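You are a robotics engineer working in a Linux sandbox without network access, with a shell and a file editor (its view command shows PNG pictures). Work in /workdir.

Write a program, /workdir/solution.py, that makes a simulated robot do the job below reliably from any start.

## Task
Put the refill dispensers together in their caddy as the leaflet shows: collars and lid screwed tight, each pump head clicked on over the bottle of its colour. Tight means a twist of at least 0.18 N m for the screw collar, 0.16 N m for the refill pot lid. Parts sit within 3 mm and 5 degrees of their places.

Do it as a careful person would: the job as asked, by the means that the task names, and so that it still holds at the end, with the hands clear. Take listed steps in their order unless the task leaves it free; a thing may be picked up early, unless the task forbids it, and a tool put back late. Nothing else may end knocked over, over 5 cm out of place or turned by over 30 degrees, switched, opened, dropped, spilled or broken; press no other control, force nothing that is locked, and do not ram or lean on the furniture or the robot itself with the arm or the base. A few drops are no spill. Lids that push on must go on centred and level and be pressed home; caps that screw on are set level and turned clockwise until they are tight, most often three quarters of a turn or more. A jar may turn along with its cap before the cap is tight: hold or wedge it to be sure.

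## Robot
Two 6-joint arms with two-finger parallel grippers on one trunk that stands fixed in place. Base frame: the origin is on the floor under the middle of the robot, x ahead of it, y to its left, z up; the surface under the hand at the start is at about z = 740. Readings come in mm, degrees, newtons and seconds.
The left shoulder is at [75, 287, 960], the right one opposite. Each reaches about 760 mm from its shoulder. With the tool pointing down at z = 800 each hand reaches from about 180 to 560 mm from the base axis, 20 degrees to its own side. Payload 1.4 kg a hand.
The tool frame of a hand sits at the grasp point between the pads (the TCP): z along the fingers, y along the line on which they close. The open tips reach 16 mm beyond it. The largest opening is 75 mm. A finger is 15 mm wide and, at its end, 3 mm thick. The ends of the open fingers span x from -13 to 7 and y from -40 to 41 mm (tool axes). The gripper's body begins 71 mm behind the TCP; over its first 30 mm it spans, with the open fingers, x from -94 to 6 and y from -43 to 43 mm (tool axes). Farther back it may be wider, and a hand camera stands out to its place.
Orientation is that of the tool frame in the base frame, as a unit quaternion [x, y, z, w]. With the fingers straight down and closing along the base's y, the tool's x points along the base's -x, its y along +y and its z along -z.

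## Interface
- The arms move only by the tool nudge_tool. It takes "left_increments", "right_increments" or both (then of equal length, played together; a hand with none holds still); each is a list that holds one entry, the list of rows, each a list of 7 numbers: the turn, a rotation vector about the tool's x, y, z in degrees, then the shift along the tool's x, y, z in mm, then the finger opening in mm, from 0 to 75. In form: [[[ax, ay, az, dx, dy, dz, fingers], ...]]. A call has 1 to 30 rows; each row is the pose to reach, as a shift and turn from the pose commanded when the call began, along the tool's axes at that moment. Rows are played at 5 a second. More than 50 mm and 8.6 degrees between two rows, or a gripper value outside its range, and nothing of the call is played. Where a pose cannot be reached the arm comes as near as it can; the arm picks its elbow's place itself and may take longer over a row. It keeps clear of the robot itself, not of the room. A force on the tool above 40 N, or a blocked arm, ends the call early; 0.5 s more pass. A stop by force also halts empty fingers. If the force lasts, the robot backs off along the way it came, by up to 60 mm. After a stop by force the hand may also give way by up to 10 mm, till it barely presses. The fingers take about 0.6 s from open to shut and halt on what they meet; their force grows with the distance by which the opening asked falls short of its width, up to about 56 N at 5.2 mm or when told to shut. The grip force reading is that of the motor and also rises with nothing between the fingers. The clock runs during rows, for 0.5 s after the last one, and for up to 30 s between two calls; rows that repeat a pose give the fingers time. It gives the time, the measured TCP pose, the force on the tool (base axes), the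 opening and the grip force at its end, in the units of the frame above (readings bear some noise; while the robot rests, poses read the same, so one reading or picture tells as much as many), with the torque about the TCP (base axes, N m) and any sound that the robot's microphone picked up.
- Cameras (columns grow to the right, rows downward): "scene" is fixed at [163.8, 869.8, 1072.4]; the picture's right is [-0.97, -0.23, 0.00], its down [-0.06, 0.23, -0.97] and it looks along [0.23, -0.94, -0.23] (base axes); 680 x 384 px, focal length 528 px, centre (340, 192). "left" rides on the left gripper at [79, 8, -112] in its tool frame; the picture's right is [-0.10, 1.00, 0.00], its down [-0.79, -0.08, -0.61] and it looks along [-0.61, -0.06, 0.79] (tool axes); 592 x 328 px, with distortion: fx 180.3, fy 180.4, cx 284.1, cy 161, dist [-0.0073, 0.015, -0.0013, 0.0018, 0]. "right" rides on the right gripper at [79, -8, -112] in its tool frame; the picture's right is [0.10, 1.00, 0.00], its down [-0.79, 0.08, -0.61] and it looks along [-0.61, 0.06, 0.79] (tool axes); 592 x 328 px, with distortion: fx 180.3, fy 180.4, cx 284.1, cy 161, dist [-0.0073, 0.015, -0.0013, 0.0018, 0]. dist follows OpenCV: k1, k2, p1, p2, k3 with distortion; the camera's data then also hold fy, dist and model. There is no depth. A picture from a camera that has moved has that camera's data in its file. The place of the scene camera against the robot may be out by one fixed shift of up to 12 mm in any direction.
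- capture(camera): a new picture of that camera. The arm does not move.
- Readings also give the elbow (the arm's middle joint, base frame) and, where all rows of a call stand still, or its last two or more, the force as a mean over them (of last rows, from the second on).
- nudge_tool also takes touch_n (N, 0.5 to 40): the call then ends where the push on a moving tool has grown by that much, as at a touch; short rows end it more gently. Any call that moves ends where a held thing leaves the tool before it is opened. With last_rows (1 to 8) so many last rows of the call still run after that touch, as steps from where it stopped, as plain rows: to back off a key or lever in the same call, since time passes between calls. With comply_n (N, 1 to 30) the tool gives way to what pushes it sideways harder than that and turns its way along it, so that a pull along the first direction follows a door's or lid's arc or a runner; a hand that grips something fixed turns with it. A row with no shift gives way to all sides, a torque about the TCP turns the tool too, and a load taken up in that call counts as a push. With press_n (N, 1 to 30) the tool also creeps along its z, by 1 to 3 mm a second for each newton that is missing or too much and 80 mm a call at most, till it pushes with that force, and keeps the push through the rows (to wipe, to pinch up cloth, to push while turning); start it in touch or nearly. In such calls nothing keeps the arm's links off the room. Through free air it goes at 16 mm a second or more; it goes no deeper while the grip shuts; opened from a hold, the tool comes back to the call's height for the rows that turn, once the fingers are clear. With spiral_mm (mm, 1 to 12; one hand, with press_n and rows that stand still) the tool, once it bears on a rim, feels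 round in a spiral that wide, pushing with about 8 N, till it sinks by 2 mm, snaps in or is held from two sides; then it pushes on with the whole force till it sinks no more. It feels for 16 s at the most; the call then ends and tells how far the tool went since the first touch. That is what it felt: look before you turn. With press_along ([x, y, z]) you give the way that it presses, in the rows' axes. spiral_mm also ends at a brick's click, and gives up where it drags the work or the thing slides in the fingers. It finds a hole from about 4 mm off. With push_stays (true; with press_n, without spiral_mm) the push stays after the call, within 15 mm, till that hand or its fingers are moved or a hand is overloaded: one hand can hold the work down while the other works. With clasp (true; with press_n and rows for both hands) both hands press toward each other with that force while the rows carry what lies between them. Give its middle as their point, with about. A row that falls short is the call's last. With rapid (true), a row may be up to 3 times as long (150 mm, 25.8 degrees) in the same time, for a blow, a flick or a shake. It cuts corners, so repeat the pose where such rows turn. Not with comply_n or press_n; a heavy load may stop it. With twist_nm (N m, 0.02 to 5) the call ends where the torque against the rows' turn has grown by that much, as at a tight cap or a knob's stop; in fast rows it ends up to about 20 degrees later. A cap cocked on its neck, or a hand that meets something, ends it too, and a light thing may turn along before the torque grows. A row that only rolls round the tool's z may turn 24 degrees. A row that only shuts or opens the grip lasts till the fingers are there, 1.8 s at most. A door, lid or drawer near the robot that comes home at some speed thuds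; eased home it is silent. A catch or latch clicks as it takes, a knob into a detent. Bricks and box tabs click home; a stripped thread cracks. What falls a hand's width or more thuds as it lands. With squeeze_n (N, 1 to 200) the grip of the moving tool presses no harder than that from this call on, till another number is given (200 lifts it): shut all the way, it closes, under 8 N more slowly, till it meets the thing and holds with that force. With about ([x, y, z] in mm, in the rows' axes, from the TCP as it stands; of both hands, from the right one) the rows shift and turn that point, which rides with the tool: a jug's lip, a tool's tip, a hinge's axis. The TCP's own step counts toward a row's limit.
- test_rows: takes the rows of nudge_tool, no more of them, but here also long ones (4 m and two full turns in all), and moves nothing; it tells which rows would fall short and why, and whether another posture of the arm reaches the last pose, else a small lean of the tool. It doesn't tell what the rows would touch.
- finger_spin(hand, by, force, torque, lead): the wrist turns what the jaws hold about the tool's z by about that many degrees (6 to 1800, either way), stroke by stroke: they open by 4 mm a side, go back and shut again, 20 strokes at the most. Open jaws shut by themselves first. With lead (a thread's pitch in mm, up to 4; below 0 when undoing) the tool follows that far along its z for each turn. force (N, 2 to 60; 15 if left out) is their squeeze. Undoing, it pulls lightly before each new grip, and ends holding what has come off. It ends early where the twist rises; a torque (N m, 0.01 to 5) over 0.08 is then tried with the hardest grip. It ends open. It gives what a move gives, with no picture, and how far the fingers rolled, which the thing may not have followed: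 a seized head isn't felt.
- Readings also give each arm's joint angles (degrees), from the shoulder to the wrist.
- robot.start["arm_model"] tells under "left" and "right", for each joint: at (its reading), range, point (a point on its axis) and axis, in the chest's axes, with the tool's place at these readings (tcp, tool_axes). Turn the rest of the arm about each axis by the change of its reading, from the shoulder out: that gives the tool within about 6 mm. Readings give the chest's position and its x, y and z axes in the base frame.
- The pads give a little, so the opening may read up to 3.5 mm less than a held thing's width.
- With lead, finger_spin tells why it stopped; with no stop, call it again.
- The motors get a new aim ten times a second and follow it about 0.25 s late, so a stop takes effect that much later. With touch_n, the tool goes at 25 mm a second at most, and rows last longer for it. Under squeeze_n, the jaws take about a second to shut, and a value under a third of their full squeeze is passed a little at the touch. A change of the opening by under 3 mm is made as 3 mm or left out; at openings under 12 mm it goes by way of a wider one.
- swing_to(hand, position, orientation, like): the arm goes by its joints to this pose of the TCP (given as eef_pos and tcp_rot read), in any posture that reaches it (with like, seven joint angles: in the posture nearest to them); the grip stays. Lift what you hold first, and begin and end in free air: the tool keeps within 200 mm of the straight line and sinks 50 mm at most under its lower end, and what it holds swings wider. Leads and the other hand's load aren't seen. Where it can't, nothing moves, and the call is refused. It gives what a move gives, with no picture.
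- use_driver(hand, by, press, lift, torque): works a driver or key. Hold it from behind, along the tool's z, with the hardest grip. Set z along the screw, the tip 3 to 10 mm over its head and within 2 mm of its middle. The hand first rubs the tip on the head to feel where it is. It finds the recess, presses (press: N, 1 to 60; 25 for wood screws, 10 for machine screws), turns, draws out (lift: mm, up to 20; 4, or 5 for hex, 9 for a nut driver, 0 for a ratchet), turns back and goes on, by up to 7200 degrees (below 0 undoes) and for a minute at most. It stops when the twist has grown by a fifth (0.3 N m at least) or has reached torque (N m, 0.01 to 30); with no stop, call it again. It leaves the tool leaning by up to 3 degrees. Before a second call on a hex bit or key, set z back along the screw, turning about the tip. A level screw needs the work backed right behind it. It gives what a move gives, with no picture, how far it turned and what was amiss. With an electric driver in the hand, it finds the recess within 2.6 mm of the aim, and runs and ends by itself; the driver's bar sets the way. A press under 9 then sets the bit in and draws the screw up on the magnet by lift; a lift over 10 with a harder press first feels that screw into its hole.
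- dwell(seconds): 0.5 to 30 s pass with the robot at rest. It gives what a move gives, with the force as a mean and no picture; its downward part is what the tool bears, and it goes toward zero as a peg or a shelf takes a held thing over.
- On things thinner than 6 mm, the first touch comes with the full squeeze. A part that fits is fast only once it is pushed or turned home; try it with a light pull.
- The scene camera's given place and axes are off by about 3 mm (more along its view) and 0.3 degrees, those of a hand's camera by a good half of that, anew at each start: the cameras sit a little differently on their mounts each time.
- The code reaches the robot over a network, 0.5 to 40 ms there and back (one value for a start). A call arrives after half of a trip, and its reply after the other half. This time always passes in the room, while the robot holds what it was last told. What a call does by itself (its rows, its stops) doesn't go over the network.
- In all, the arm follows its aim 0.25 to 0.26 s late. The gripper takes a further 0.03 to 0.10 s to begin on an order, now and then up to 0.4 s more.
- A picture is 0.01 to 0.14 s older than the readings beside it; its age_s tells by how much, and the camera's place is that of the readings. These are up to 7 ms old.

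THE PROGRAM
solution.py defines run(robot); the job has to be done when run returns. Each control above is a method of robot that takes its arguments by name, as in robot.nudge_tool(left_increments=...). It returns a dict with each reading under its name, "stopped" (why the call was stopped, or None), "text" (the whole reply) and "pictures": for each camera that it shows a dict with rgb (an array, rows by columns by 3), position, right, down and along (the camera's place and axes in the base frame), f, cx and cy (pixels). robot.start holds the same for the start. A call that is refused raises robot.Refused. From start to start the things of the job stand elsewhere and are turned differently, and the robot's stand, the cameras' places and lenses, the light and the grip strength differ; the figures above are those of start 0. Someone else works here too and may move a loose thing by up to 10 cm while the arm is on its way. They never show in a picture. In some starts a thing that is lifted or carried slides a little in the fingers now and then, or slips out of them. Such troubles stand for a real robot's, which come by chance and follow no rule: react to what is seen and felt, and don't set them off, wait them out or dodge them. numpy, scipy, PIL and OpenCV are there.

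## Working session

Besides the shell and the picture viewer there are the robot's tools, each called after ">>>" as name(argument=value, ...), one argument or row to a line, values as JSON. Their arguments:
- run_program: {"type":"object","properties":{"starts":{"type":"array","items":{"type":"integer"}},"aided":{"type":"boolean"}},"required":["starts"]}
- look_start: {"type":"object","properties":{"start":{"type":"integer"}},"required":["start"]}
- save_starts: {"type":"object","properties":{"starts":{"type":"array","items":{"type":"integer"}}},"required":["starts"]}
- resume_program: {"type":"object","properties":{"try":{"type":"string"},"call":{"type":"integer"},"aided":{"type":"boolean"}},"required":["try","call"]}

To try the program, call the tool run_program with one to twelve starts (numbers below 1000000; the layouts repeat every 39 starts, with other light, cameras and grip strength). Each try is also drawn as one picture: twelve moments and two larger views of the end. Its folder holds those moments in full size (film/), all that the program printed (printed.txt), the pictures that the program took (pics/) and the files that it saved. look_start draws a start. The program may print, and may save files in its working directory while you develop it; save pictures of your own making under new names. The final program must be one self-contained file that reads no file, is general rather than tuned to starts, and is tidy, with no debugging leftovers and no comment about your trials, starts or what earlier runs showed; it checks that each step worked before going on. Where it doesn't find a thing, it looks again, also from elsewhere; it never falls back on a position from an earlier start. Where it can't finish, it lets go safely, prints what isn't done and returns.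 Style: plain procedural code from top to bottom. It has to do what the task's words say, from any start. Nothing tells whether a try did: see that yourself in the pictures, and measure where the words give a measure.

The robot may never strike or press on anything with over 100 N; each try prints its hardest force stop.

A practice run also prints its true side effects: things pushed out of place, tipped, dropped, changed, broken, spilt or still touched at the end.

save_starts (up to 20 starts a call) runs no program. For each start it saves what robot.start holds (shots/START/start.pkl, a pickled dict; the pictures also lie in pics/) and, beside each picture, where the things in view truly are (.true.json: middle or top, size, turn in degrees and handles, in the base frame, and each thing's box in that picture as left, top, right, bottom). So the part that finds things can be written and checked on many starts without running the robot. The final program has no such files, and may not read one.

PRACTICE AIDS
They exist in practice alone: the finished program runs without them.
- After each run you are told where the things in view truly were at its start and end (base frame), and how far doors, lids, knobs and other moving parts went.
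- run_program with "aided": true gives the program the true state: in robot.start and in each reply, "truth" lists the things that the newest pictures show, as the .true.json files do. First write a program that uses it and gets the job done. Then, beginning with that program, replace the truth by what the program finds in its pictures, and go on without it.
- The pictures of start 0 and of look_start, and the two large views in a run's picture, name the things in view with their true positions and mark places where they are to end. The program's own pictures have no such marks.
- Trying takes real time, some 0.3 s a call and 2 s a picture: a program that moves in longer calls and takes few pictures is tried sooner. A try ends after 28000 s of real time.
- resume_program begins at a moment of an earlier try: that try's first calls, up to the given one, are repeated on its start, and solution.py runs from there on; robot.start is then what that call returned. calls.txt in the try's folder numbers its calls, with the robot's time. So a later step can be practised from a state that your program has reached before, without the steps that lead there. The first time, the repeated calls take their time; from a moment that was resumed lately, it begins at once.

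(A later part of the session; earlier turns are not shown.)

```bash
cd /workdir; wc -l src/*.py dev/*.py; cat src/10_geometry.py src/20_shapes.py
```

```text
  183 src/10_geometry.py
  162 src/20_shapes.py
  155 src/30_vision.py
  131 src/40_motion.py
  104 src/50_calibration.py
  229 src/60_planning.py
   98 src/70_handling.py
   69 src/75_screwing.py
   87 dev/ba.py
   35 dev/base0.py
   35 dev/base1.py
    4 dev/build.py
   17 dev/cal.py
   26 dev/dbg.py
   33 dev/eng0.py
   75 dev/gt.py
   40 dev/kin.py
   24 dev/kin0.py
   81 dev/lab.py
    9 dev/sh.py
   12 dev/view.py
   18 dev/world.py
   31 dev/x1.py
   49 dev/x2.py
   57 dev/x2lib.py
   21 dev/x3.py
   16 dev/x_survey.py
 1801 total
"""Puts the refill dispensers together in their caddy.

Lengths are in mm and angles in degrees; poses are 4 x 4 matrices in the base frame.
"""
import functools
import itertools
from types import SimpleNamespace

import cv2
import numpy as np
from scipy.linalg import block_diag
from scipy.spatial.transform import Rotation

TABLE = 740.0
UP = np.array([0.0, 0.0, 1.0])
SIDE = {"left": 1.0, "right": -1.0}
JOINT_RANGE = np.array([[-148, 173], [-88, 118], [18, 175], [-88, 88], [2, 178], [-118, 118]], float)
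TOOL_DOWN = np.diag([-1.0, 1.0, -1.0])
BACKLASH = np.array([0.12, 0.0, 0.0, 0.0, 0.05, 0.0])
FRICTION = np.array([0.14, 0.35, 0.17, 0.22, 0.22, 0.18])  # degrees by which a moving joint trails
STIFFNESS = np.array([1.35, 1.35, 1.35, 0.175, 0.175, 0.175])  # N m a degree
WRIST_TO_TCP = np.array([-44.0, 0.0, -166.3])

S = SimpleNamespace()  # the robot, its readings and calibration, and what is known of the things


# ---------------------------------------------------------------- geometry and kinematics

def rot_x(a):
    c, s = np.cos(np.radians(a)), np.sin(np.radians(a))
    return np.array([[1, 0, 0], [0, c, -s], [0, s, c]])


def rot_y(a):
    c, s = np.cos(np.radians(a)), np.sin(np.radians(a))
    return np.array([[c, 0, s], [0, 1, 0], [-s, 0, c]])


def rot_z(a):
    c, s = np.cos(np.radians(a)), np.sin(np.radians(a))
    return np.array([[c, -s, 0], [s, c, 0], [0, 0, 1]])


def rot(vector):
    return cv2.Rodrigues(np.radians(np.asarray(vector, float)))[0]


def rot_vector(R):
    return Rotation.from_matrix(R).as_rotvec(degrees=True)


def pose(position, R=np.eye(3)):
    T = np.eye(4)
    T[:3, :3], T[:3, 3] = R, position
    return T


def inverse(T):
    return pose(-T[:3, 3] @ T[:3, :3], T[:3, :3].T)


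def apply(T, points):
    return np.asarray(points, float) @ T[:3, :3].T + T[:3, 3]


def moved(T, step):
    """T shifted by step[:3] and turned about its own origin by step[3:], along the outer axes."""
    return pose(T[:3, 3] + step[:3], rot(step[3:]) @ T[:3, :3])


def difference(A, B):
    """The step that takes B to A."""
    return np.r_[A[:3, 3] - B[:3, 3], rot_vector(A[:3, :3] @ B[:3, :3].T)]


def raised(T, height):
    return pose(T[:3, 3] + UP * height, T[:3, :3])


def turned(T, centre, vector):
    R = rot(vector)
    return pose(centre + R @ (T[:3, 3] - centre), R @ T[:3, :3])


def unit(v):
    return v / np.maximum(np.linalg.norm(v, axis=-1, keepdims=True), 1e-9)


def wrap(angle, period=360.0):
    return (angle + period / 2) % period - period / 2


def bearing(v):
    return np.degrees(np.arctan2(v[1], v[0]))


def heading(angle):
    return rot_z(angle)[:, 0]


def tilt_of(T):
    return np.degrees(np.arccos(np.clip(T[2, 2], -1, 1)))


def tool_axes(yaw, pitch=0.0, roll=0.0):
    """Fingers down with the camera behind them as seen along yaw; pitch swings them forward."""
    return rot_z(yaw) @ rot_y(-pitch) @ rot_x(roll) @ TOOL_DOWN


def shoulder(hand):
    return np.array([60.0, 300.0 * SIDE[hand], 960.0])


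def arm_chain(hand, q):
    """The tool's pose, and a point on each joint's axis with the direction of that axis."""
    s = SIDE[hand]
    R1 = rot_z(-s * q[0])
    R2 = R1 @ rot_y(q[1])
    R3 = R2 @ rot_y(q[2] - 90)
    R4 = R3 @ rot_y(q[3] - 90)
    R5 = R4 @ rot_x(s * (q[4] - 90))
    R6 = R5 @ rot_z(s * q[5])
    points = np.cumsum([shoulder(hand), R1 @ [20, 0, 0], R2 @ [0, 0, 264], R3 @ [245, 0, 60],
                        R4 @ [0, 0, -74], [0, 0, 0]], axis=0)
    axes = np.array([-s * UP, R1[:, 1], R1[:, 1], R1[:, 1], s * R4[:, 0], s * R5[:, 2]])
    return pose(points[5] + R6 @ WRIST_TO_TCP, R6 @ TOOL_DOWN), points, axes


def forward(hand, q):
    return arm_chain(hand, q)[0]


def jacobian(hand, q, point=None):
    """The step of the tool, or of a point that rides with it, for one degree of each joint."""
    T, points, axes = arm_chain(hand, q)
    lever = (T[:3, 3] if point is None else point) - points
    return np.vstack([np.radians(np.cross(axes, lever)).T, axes.T])


def joints_for(hand, T):
    """The joint angles for a tool pose, or None where it is too far away."""
    s = SIDE[hand]
    R6 = T[:3, :3] @ TOOL_DOWN
    wrist = T[:3, 3] - R6 @ WRIST_TO_TCP - shoulder(hand)
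    azimuth = bearing(wrist)
    M = rot_z(-azimuth) @ R6
    pitch = np.arctan2(M[0, 2], M[2, 2])
    x = np.hypot(wrist[0], wrist[1]) - 20 + 74 * np.sin(pitch)
    z = wrist[2] + 74 * np.cos(pitch)
    upper, fore = 264.0, np.hypot(245, 60)
    cosine = (x * x + z * z - upper ** 2 - fore ** 2) / (2 * upper * fore)
    if abs(cosine) > 1:
        return None
    bend = np.arccos(cosine)
    lift = np.arctan2(x, z) - np.arctan2(fore * np.sin(bend), upper + fore * cosine)
    elbow = bend + np.arctan2(60, 245)
    q = np.degrees([0, lift, elbow, pitch - lift - elbow + np.pi,
                    np.pi / 2 - s * np.arcsin(np.clip(M[1, 2], -1, 1)), s * np.arctan2(M[1, 0], M[1, 1])])
    q[0] = -s * azimuth
    return q


def sag(q):
    """How far the wrist gives way under the hand's weight."""
    return np.array([0, 0, 0, np.sin(np.radians(q[1:4].sum())), 0.35 * np.cos(np.radians(q[4])), 0])


def tool_at(hand, q):
    """Where the tool truly is at these joint readings."""
    return S.stand[hand] @ forward(hand, q + sag(q) + S.zero[hand]) @ S.flange[hand]


def joints_at(hand, T):
    """The joint readings at which the tool truly is at this pose, or None."""
    q = joints_for(hand, inverse(S.stand[hand]) @ T @ inverse(S.flange[hand]))
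    return None if q is None else q - S.zero[hand] - sag(q - S.zero[hand])


def joint_room(q):
    """How many degrees the joint nearest to its end has left."""
    return -90.0 if q is None else min((q - JOINT_RANGE[:, 0]).min(), (JOINT_RANGE[:, 1] - q).min())


# ---------------------------------------------------------------- shapes

def box(x, y, z0, z1, cx=0.0, cy=0.0):
    return False, np.array([cx - x, cy - y, z0], float), np.array([cx + x, cy + y, z1], float)


def drum(radius, z0, z1):
    return True, np.array([-radius, -radius, z0], float), np.array([radius, radius, z1], float)


POCKETS = (-93.0, -31.0, 31.0, 93.0)
POCKET_HALF = 20.55
POCKET_FLOOR = 8.0
CADDY_TOP = 30.0
BOARD_TOP = 8.0
RACK_Y = 65.0
RACK_HOLES = (-70.0, 0.0, 70.0)

# Each thing's origin is the middle of its foot. The caddy's logo and a head's nozzle face -y.
SOLIDS = {
    "caddy": [box(128, 38, 0, CADDY_TOP)],
    "bottle": [box(20, 20, 0, 80), drum(11.2, 80, 94)],
    "pot": [box(20, 20, 0, 45), drum(18, 45, 56)],
    "lid": [drum(21.7, 0, 16)],
    "collar": [drum(15, 0, 17)],
    "head": [drum(9, 0, 18), box(3, 9, 11.5, 16, cy=-17)],
    "insert": [drum(2, 0, 62), drum(6.5, 62, 80), drum(11.2, 80, 81), drum(6, 81, 96.5), drum(3, 96.5, 108.5)],
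    "tray": [box(110, 100, 0, 8)],
    "board": [box(115, 110, 0, 8)],
    "rack": [box(100, 13, 84, 90), box(3, 13, 0, 84, cx=-97), box(3, 13, 0, 84, cx=97)],
    "leaflet": [box(215, 100, 0, 300, cy=100)],
    "shelf": [box(160, 440, 810, 885)],
}


@functools.lru_cache(None)
def extent(kind):
    """The middle and half size of the box round a kind of thing."""
    low, high = (pick([solid[i] for solid in SOLIDS[kind]], 0) for pick, i in ((np.min, 1), (np.max, 2)))
    return (low + high) / 2, (high - low) / 2


def edge_rows(points, along, first, second, radius, crease):
    """Edge samples: core point, direction, the two faces' normals, rounding, and whether the fold shows."""
    count = len(points)
    columns = [np.broadcast_to(v, (count, 3)) for v in (points, along, first, second)]
    return np.c_[np.hstack(columns), np.full(count, radius), np.full(count, crease)]


def spaced(a, b, gap):
    a, b = np.array(a, float), np.array(b, float)
    count = max(int(np.linalg.norm(b - a) / gap), 2)
    return a + np.linspace(0.1, 0.9, count)[:, None] * (b - a), unit(b - a)


def ring(radius, z, gap, face=1, wall=1, rounding=0.0, crease=True):
    """A round rim between a face that looks up or down and a wall that looks out or in."""
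    out = np.array([heading(a) for a in np.linspace(0, 360, int(2 * np.pi * radius / gap), endpoint=False)])
    core = (radius - wall * rounding) * out + (z - face * rounding) * UP
    return edge_rows(core, np.cross(UP, out), face * UP, wall * out, rounding, crease)


def flanks(radius, z0, z1, gap):
    points, along = spaced((0, 0, z0), (0, 0, z1), gap)
    return np.vstack([edge_rows(points, along, 0.0, 0.0, side * radius, False) for side in (-1, 1)])


def frame(x, y, z, gap, cx=0.0, cy=0.0, face=1, wall=1, rounding=0.0, crease=True):
    """A square rim, as ring gives a round one."""
    rows = []
    for turn, reach, half in ((0, x, y), (90, y, x), (180, x, y), (270, y, x)):
        out, across = heading(turn), heading(turn + 90) * (half - rounding)
        middle = [cx, cy, z - face * rounding] + out * (reach - wall * rounding)
        rows.append(edge_rows(*spaced(middle - across, middle + across, gap), face * UP, wall * out, rounding, crease))
    return np.vstack(rows)


def jar(shoulder_z, top, neck, mouth, label, foot, rounding):
    rows = [frame(20, 20, shoulder_z, 4, rounding=rounding, crease=False),
            frame(20, 20, foot, 3, face=-1, rounding=rounding, crease=False),
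            ring(neck, top, 3, crease=False), ring(mouth, top, 2.5, wall=-1), flanks(neck, shoulder_z + 1, top - 1, 3)]
    half, low, high = label
    for turn in range(0, 360, 90):
        out, across = heading(turn), heading(turn + 90)
        corner = (20 - rounding) * (out + across)
        rows.append(edge_rows(*spaced(corner + UP * foot, corner + UP * shoulder_z, 4), out, across, rounding, False))
        corners = [20 * out + a * across + z * UP for a, z in ((-half, low), (half, low), (half, high), (-half, high))]
        rows += [edge_rows(*spaced(corners[i - 1], corners[i], 3.5), out, out, 0.0, True) for i in range(4)]
    return np.vstack(rows)


def cap(radius, top, rounding, gap):
    return np.vstack([ring(radius, top, gap, rounding=rounding, crease=False), flanks(radius, 1, top - 1, gap),
                      ring(radius, 0, gap, face=-1, crease=False)])


def nozzle(half, end, low, high):
    return np.vstack([frame(half, (end - 9) / 2, z, 1.6, cy=-(end + 9) / 2, face=face, crease=False)
                      for z, face in ((low, -1), (high, 1))])


def make_edges(d):
    return {
        "caddy": np.vstack([frame(POCKET_HALF, POCKET_HALF, CADDY_TOP, 6, cx, wall=-1) for cx in POCKETS]
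                           + [frame(128, 38, CADDY_TOP, 9)]),
        "bottle": jar(d['b_sh'], d['b_top'], d['b_neck'], d['b_mouth'], (d['b_lw'], d['b_l0'], d['b_l1']), d['b_foot'], d['b_r']),
        "pot": jar(d['p_sh'], d['p_top'], d['p_neck'], d['p_mouth'], (d['p_lw'], d['p_l0'], d['p_l1']), d['p_foot'], d['p_r']),
        "lid": cap(d['l_R'], d['l_top'], d['l_r'], 3),
        "collar": np.vstack([cap(d['c_R'], d['c_top'], d['c_r'], 2.5), ring(d['c_hole'], d['c_top'], 1.5, wall=-1)]),
        "head": np.vstack([cap(d['h_R'], d['h_top'], d['h_r'], 1.8), nozzle(d['h_nw'], d['h_ne'], d['h_n0'], d['h_n1'])]),
        "insert": np.vstack([flanks(d['i_tube'], 0, d['i_z1'], 4), flanks(d['i_low'], d['i_z1'], d['i_z2'], 3),
                             ring(d['i_fl'], d['i_z3'], 2, crease=False), ring(d['i_fl'], d['i_z2'], 2, face=-1, crease=False),
                             flanks(d['i_body'], d['i_z3'], d['i_z4'], 2), ring(d['i_body'], d['i_z4'], 2, crease=False),
                             flanks(d['i_stem'], d['i_z4'], d['i_top'], 2), ring(d['i_stem'], d['i_top'], 1.5, rounding=0.5, crease=False)]),
    }


DIM = dict(b_sh=79.0, b_top=94, b_neck=11.1, b_mouth=7.7, b_lw=15.45, b_l0=40.1, b_l1=62.1, b_foot=1.8, b_r=5,
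           p_sh=45.3, p_top=56, p_neck=17.8, p_mouth=14.25, p_lw=15.5, p_l0=24.5, p_l1=41, p_foot=1.8, p_r=5,
           l_R=21.7, l_top=16, l_r=0.5, c_R=15, c_top=17, c_r=0.3, c_hole=6.25,
           h_R=9, h_top=18, h_r=2.5, h_nw=3.0, h_ne=26, h_n0=11.5, h_n1=16,
           i_tube=2.0, i_z1=62, i_low=6.5, i_z2=80, i_fl=11.25, i_z3=81, i_body=6, i_z4=96.5, i_stem=2.9, i_top=108.5)
EDGES = make_edges(DIM)


def outline(kind, eye):
    """Points and directions of the edges that a thing shows to an eye, all in the thing's frame."""
    core, along, first, second, rest = np.split(EDGES[kind], [3, 6, 9, 12], axis=1)
    ray = unit(eye - core)
    facing = np.array([(first * ray).sum(1), (second * ray).sum(1)])
    aside, middle = unit(np.cross(along, ray)), first + second
    aside *= np.where((aside * middle).sum(1) < 0, -1, 1)[:, None]
    both = facing.min(0) > 0.12
    points = core + rest[:, :1] * np.where(both[:, None], unit(middle), aside)
    shown = np.where(both, rest[:, 1] > 0, (facing.max(0) > 0.12) | ~middle.any(1))
    return points, along, shown & ~is_hidden(eye, points, kind, -1.5)


def is_hidden(eye, points, kind, grow):
    """Which points a thing, grown by a margin, hides from the eye; all in the thing's frame."""
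    ray = points - eye
    ray = np.where(np.abs(ray) < 1e-9, 1e-9, ray)
    hidden = np.zeros(len(points), bool)
    for is_round, low, high in SOLIDS[kind]:
        t0, t1 = (low - grow - eye) / ray, (high + grow - eye) / ray
        near, far = np.minimum(t0, t1).max(1), np.maximum(t0, t1).min(1)
        if is_round:
            a, b = (ray[:, :2] ** 2).sum(1), ray[:, :2] @ eye[:2]
            root = np.sqrt(np.maximum(b * b - a * (eye[:2] @ eye[:2] - (high[0] + grow) ** 2), 0))
            near, far = np.maximum(near, (-b - root) / a), np.minimum(far, (-b + root) / a)
        hidden |= (near < far) & (near < 1) & (far > 0)
    return hidden


def finger_corners(side, opening):
    """Two convex pieces of a finger in the tool frame: its tip and its root."""
    def level(z, front, thick):
        return [(x, side * (opening / 2 + t), z) for x, t in ((7, 0), (7, thick), (front, 0), (front, 3))]
    return (np.array(level(16, -6, 3) + level(-20, -42, 11)),
            np.array(level(-20, -42, 11) + level(-48, -74, 19) + level(-62, -94, 24) + level(-70, -94, 24)))
```

```bash
cd /workdir; cat src/30_vision.py src/40_motion.py
```

```text
# ---------------------------------------------------------------- pictures

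def mount_of(hand):
    s = SIDE[hand]
    right, along = unit(np.array([-0.0975 * s, 0.9952, 0])), unit(np.array([-0.6094, -0.0599 * s, 0.7906]))
    down = unit(np.cross(along, right))
    return pose([79.0, 7.7 * s, -112.3], np.c_[np.cross(down, along), down, along])


MOUNT = {hand: mount_of(hand) for hand in SIDE}


def camera_pose(view):
    return tool_at(view.hand, view.q) @ MOUNT[view.hand]


def project(lens, camera, points):
    """The pixels of points for a camera at that pose; what lies behind it lands outside the picture."""
    local = (points - camera[:3, 3]) @ camera[:3, :3]
    depth = np.maximum(local[..., 2], 1.0)
    x, y = local[..., 0] / depth, local[..., 1] / depth
    r2 = np.minimum(x * x + y * y, 5.0)
    k1, k2, p1, p2 = lens["dist"][:4]
    gain = 1 + r2 * (k1 + k2 * r2)
    u = x * gain + 2 * p1 * x * y + p2 * (r2 + 2 * x * x)
    v = y * gain + 2 * p2 * x * y + p1 * (r2 + 2 * y * y)
    return np.stack([lens["f"] * u + lens["cx"], lens["fy"] * v + lens["cy"]], -1) - 0.5


def free_of_gripper(hand, lens, opening):
    """The part of a hand's picture that its own gripper leaves free."""
    mask = np.full(lens["rgb"].shape[:2], 255, np.uint8)
    s, half = SIDE[hand], opening / 2
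    pieces = [*finger_corners(1, opening), *finger_corners(-1, opening),
              np.array(list(itertools.product((-90, 4), (-44, 44), (-72, -100)))),
              np.array(list(itertools.product((-75, -14), (-32, 32), (-100, -150)))),
              np.array(list(itertools.product((-26, 5), (s * (half - 31), s * (half + 20)), (-59, -72))))]
    for corners in pieces:
        pixels = project(lens, MOUNT[hand], corners)
        cv2.fillConvexPoly(mask, cv2.convexHull(np.round(pixels).astype(np.int32)), 0)
    return cv2.erode(mask, np.ones((7, 7), np.uint8), borderValue=0)


def make_view(hand, lens, q, opening):
    view = SimpleNamespace(hand=hand, lens=lens, q=q, image=lens["rgb"].astype(np.float32),
                           free=free_of_gripper(hand, lens, opening))
    view.camera = camera_pose(view)
    return view


def sample(image, pixels, method=cv2.INTER_LINEAR):
    grid = pixels.astype(np.float32).reshape(-1, pixels.shape[-2], 2)
    values = cv2.remap(image, grid, None, method)
    return values.reshape(pixels.shape[:-1] + image.shape[2:])


def top_view(view, z, xs, ys):
    """The picture laid on a level plane, rows along x and columns along y, and where it is valid."""
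    grid = np.stack(np.broadcast_arrays(xs[:, None], ys[None, :], float(z)), -1)
    pixels = project(view.lens, view.camera, grid)
    steep = unit(view.camera[:3, 3] - grid)[..., 2] > 0.3
    return sample(view.image, pixels), (sample(view.free, pixels) == 255) & steep


def visible_edges(view, thing, T, others):
    """Edge samples of a thing at pose T that the view shows: local points, pixels and normals."""
    eye = view.camera[:3, 3]
    local, directions, shown = outline(thing.kind, apply(inverse(T), eye))
    points = apply(T, local)
    pixels = project(view.lens, view.camera, points)
    along = unit(project(view.lens, view.camera, points + directions @ T[:3, :3].T) - pixels)
    seen = shown & (sample(view.free, pixels) == 255)
    for other in others:
        into = inverse(other.T)
        seen &= ~is_hidden(apply(into, eye), apply(into, points), other.kind, other.halo)
    return local[seen], pixels[seen], np.c_[-along[seen, 1], along[seen, 0]]


def nearest_edges(image, pixels, normals, reach):
    """How far along each normal the picture has an edge, and how strong it is."""
    steps = np.arange(-reach - 1, reach + 1.01, 0.5)
    across = pixels[:, None] + steps[None, :, None] * normals[:, None]
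    along = np.c_[normals[:, 1], -normals[:, 0]][:, None]
    profile = sum(sample(image, across + k * along, cv2.INTER_CUBIC) for k in (-1, 0, 1)) / 3
    slope = np.linalg.norm(profile[:, 3:] - profile[:, :-3], axis=2)
    places = (steps[3:] + steps[:-3]) / 2
    is_peak = (slope[:, 1:-1] >= slope[:, :-2]) & (slope[:, 1:-1] > slope[:, 2:])
    merit = is_peak * np.sqrt(slope[:, 1:-1]) * np.exp(-0.5 * (places[1:-1] / (0.8 * reach)) ** 2)
    row, k = np.arange(len(pixels)), merit.argmax(1) + 1
    a, b, c = slope[row, k - 1], slope[row, k], slope[row, k + 1]
    offset = places[k] + 0.5 * np.clip(0.5 * (a - c) / np.minimum(a - 2 * b + c, -1e-6), -0.5, 0.5)
    return offset, b * (merit.max(1) > 0)


def fit_edges(thing, T, views, spread, reaches=(3, 2, 2), others=(), prior=None, swell=1e-4, axes=np.eye(3)):
    """Moves pose T till the thing's edges lie on those of the views.

    spread limits each freedom along the axes, and swell the share by which blur may make the thing look larger or smaller.
    """
    prior, middle, size = T if prior is None else prior, extent(thing.kind)[0], 0.0
    freedoms = block_diag(axes, axes, 1)
    stiffness = freedoms @ np.diag(1 / np.r_[spread, swell] ** 2) @ freedoms.T
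    for reach in reaches:
        slopes, misses, weights = [np.zeros((0, 7))], [np.zeros(0)], [np.zeros(0)]
        for view in views:
            points, pixels, normals = visible_edges(view, thing, T, others)
            if len(points):
                points = points + size * (points - middle)
                pixels = project(view.lens, view.camera, apply(T, points))
                offset, strength = nearest_edges(view.image, pixels, normals, reach)
                nudged = [apply(moved(T, 0.01 * e), points) for e in np.eye(6)] + [apply(T, points + 0.01 * (points - middle))]
                slopes.append(100 * ((project(view.lens, view.camera, np.array(nudged)) - pixels) * normals).sum(2).T)
                misses.append(offset)
                weights.append(np.clip(strength / 22, 0, 1) ** 2)
        A, miss, weight = np.vstack(slopes), np.concatenate(misses), np.concatenate(weights)
        step, pull = np.zeros(7), stiffness @ np.r_[difference(prior, T), -size]
        for scale in (reach / 2, reach / 3, reach / 5, reach / 5):
            w = weight / (1 + ((miss - A @ step) / scale) ** 2) / 0.5 ** 2
            information = A.T @ (A * w[:, None])
            step = np.linalg.solve(information + stiffness, A.T @ (w * miss) + pull)
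        T, size = moved(T, step[:6]), size + step[6]
    agree = (np.abs(miss - A @ step) < 0.8) * np.sqrt(weight)
    return SimpleNamespace(T=T, size=size, information=information[:6, :6], count=len(miss),
                           match=agree.sum() / max(len(miss), 1))


def caddy_guesses(view):
    """Level poses at which the view shows something like the row of dark pockets, best first."""
    step = 2.5
    xs, ys = np.arange(130, 720, step), np.arange(-400, 480, step)
    image, valid = top_view(view, TABLE + CADDY_TOP, xs, ys)
    wooden = cv2.blur((image[..., 0] > 1.2 * image[..., 2]).astype(np.float32), (3, 3)) > 0.8
    light = cv2.GaussianBlur(np.log(image.mean(2) + 8), (0, 0), 1.0)
    slope = np.stack(np.gradient(light), -1)
    slope *= (cv2.erode((valid & wooden).astype(np.uint8), np.ones((3, 3), np.uint8))
              / (np.linalg.norm(slope, axis=2) + 0.06))[..., None]
    rims = np.vstack([frame(POCKET_HALF, POCKET_HALF, 0, 2.5, cx) for cx in POCKETS])
    guesses = []
    for yaw in range(0, 180, 4):
        R = rot_z(yaw)
        cells = np.round(rims[:, :3] @ R.T / step).astype(int) + 48
        outward = rims[:, 9:12] @ R.T
        score = 0
        for axis in range(2):
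            kernel = np.zeros((97, 97), np.float32)
            np.add.at(kernel, (cells[:, 0], cells[:, 1]), outward[:, axis] / len(rims))
            score = score + cv2.filter2D(slope[..., axis], -1, kernel, borderType=cv2.BORDER_CONSTANT)
        for _ in range(3):
            i, j = np.unravel_index(score.argmax(), score.shape)
            guesses.append((score[i, j], pose([xs[i], ys[j], TABLE], R)))
            score[max(i - 10, 0):i + 11, max(j - 10, 0):j + 11] = 0
    guesses.sort(key=lambda guess: -guess[0])
    return guesses[:6]


# ---------------------------------------------------------------- moving

def read_pose(reply, hand):
    return pose(reply[hand + "_eef_pos"], Rotation.from_quat(reply[hand + "_tcp_rot"]).as_matrix())


def take(reply):
    """Keeps a reply's readings, and follows on which side of its backlash each joint lies."""
    S.reading = reply
    for hand in SIDE:
        q = np.delete(reply[hand + "_joint angles"], 2)
        J = jacobian(hand, q)
        weighted = J.T * [0.15, 0.15, 0.15, 0.6, 0.6, 0.6]
        q = q + np.linalg.solve(weighted @ J + np.eye(6), weighted @ difference(read_pose(reply, hand), forward(hand, q)))
        S.slack[hand] = np.clip(S.slack[hand] - (q - S.q.get(hand, q)), -BACKLASH, BACKLASH)
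        S.q[hand] = q
    return reply


def tool(hand):
    return tool_at(hand, S.q[hand] + S.slack[hand])


def aim(hand):
    return tool_at(hand, S.aim[hand])


def width(hand):
    return S.reading[hand + "_width"]


def play(hand, joints, opening=None, **options):
    """Runs the arm through a list of joint readings; tells why it stopped early, or None."""
    if opening is not None:
        S.opening[hand] = float(opening)
    for first in range(0, len(joints), 30):
        back = inverse(forward(hand, S.aim[hand]))
        steps = [back @ forward(hand, q) for q in joints[first:first + 30]]
        rows = [[*rot_vector(D[:3, :3]).tolist(), *D[:3, 3].tolist(), S.opening[hand]] for D in steps]
        reply = take(S.robot.nudge_tool(**{hand + "_increments": [rows]}, **options))
        S.aim[hand] = joints[first:first + 30][-1]
        if reply["stopped"] or "out of reach" in reply["text"]:
            S.aim[hand] = S.q[hand]
            return reply["stopped"] or "out of reach"
    return None


def eased(count):
    """Shares of a way that begins and ends gently."""
    t = np.arange(1, count + 1) / count
    return t - 0.7 * np.sin(2 * np.pi * t) / (2 * np.pi)


def straight(hand, A, B, pace=30.0):
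    """The joints along a straight way at up to pace mm a row, or None where it leaves the reach."""
    step = difference(B, A)
    count = int(np.ceil(1.7 * max(np.linalg.norm(step[:3]) / pace, np.linalg.norm(step[3:]) / 7.0, 0.1)))
    joints = [joints_at(hand, moved(A, share * step)) for share in eased(count)]
    return joints if min(map(joint_room, joints)) > 0 else None


def sweep(hand, a, b):
    """The joints from a to b, each turning evenly."""
    poses = [forward(hand, a + share * (b - a)) for share in np.linspace(0, 1, 7)]
    steps = np.array([difference(B, A) for A, B in zip(poses, poses[1:])])
    rows = max(np.linalg.norm(steps[:, :3], axis=1).max() / 44, np.linalg.norm(steps[:, 3:], axis=1).max() / 8, 0.1)
    return [a + share * (b - a) for share in eased(int(np.ceil(1.7 * 6 * rows)))]


def go(hand, T, opening=None, pace=30.0, **options):
    joints = straight(hand, aim(hand), T, pace)
    if joints is None:
        return "out of reach"
    return play(hand, joints + joints[-1:], opening, **options)


def set_fingers(hand, opening, **options):
    return play(hand, [S.aim[hand]] * 2, opening, **options)


def look(hand):
    lens = S.robot.capture(camera=hand)["pictures"][hand]
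    return make_view(hand, lens, S.q[hand] + S.slack[hand], width(hand))


def begin(robot):
    S.robot, S.q, S.things = robot, {}, []
    S.slack = {hand: np.zeros(6) for hand in SIDE}
    S.load = {hand: np.zeros(6) for hand in SIDE}
    S.zero = {hand: np.zeros(6) for hand in SIDE}
    S.stand = {hand: np.eye(4) for hand in SIDE}
    S.flange = {hand: np.eye(4) for hand in SIDE}
    S.holding = {hand: None for hand in SIDE}
    take(robot.start)
    S.aim = dict(S.q)
    S.opening = {hand: 75.0 for hand in SIDE}


def torques(hand, q, force, point, twist=0.0):
    """The joints' torques for a force at a point of the tool and a twist about the vertical."""
    J = jacobian(hand, q + S.zero[hand], apply(forward(hand, q + S.zero[hand]), point))
    return np.degrees(J[:3].T @ force) / 1000 + J[5] * twist


def creep(hand, T, pace=4.0, force=np.zeros(3), point=np.zeros(3), **options):
    """A slow straight move from where the tool is, with friction and load made up for; may end in a push."""
    way = straight(hand, tool(hand), T, pace)
    if way is None:
        return "out of reach"
    extra = FRICTION * np.tanh((way[-1] - S.q[hand] - S.slack[hand]) / 0.12) + S.load[hand]
    extra += BACKLASH * np.tanh((way[-1] - S.q[hand] - S.slack[hand]) / 0.12)
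    push = torques(hand, way[-1], force, point) / STIFFNESS
    ramp = eased(int(np.linalg.norm(force) / 3) + 1)
    return play(hand, [q + extra for q in way] + [way[-1] + extra + share * push for share in ramp], **options)


def settle(hand, T, tolerance=0.7, point=np.zeros(3), tries=6):
    """Creeps till a point that rides with the tool lies where pose T puts it; gives the miss."""
    for attempt in range(tries + 1):
        miss = np.linalg.norm((apply(tool(hand), point) - apply(T, point)) * [1, 1, 0.5])
        if miss < tolerance or attempt == tries:
            return miss
        creep(hand, T)


def shift(hand, vector, pace=30.0, **options):
    """Moves the aim, and with it the tool, by a vector."""
    T = aim(hand)
    return go(hand, pose(T[:3, 3] + vector, T[:3, :3]), pace=pace, **options)
```

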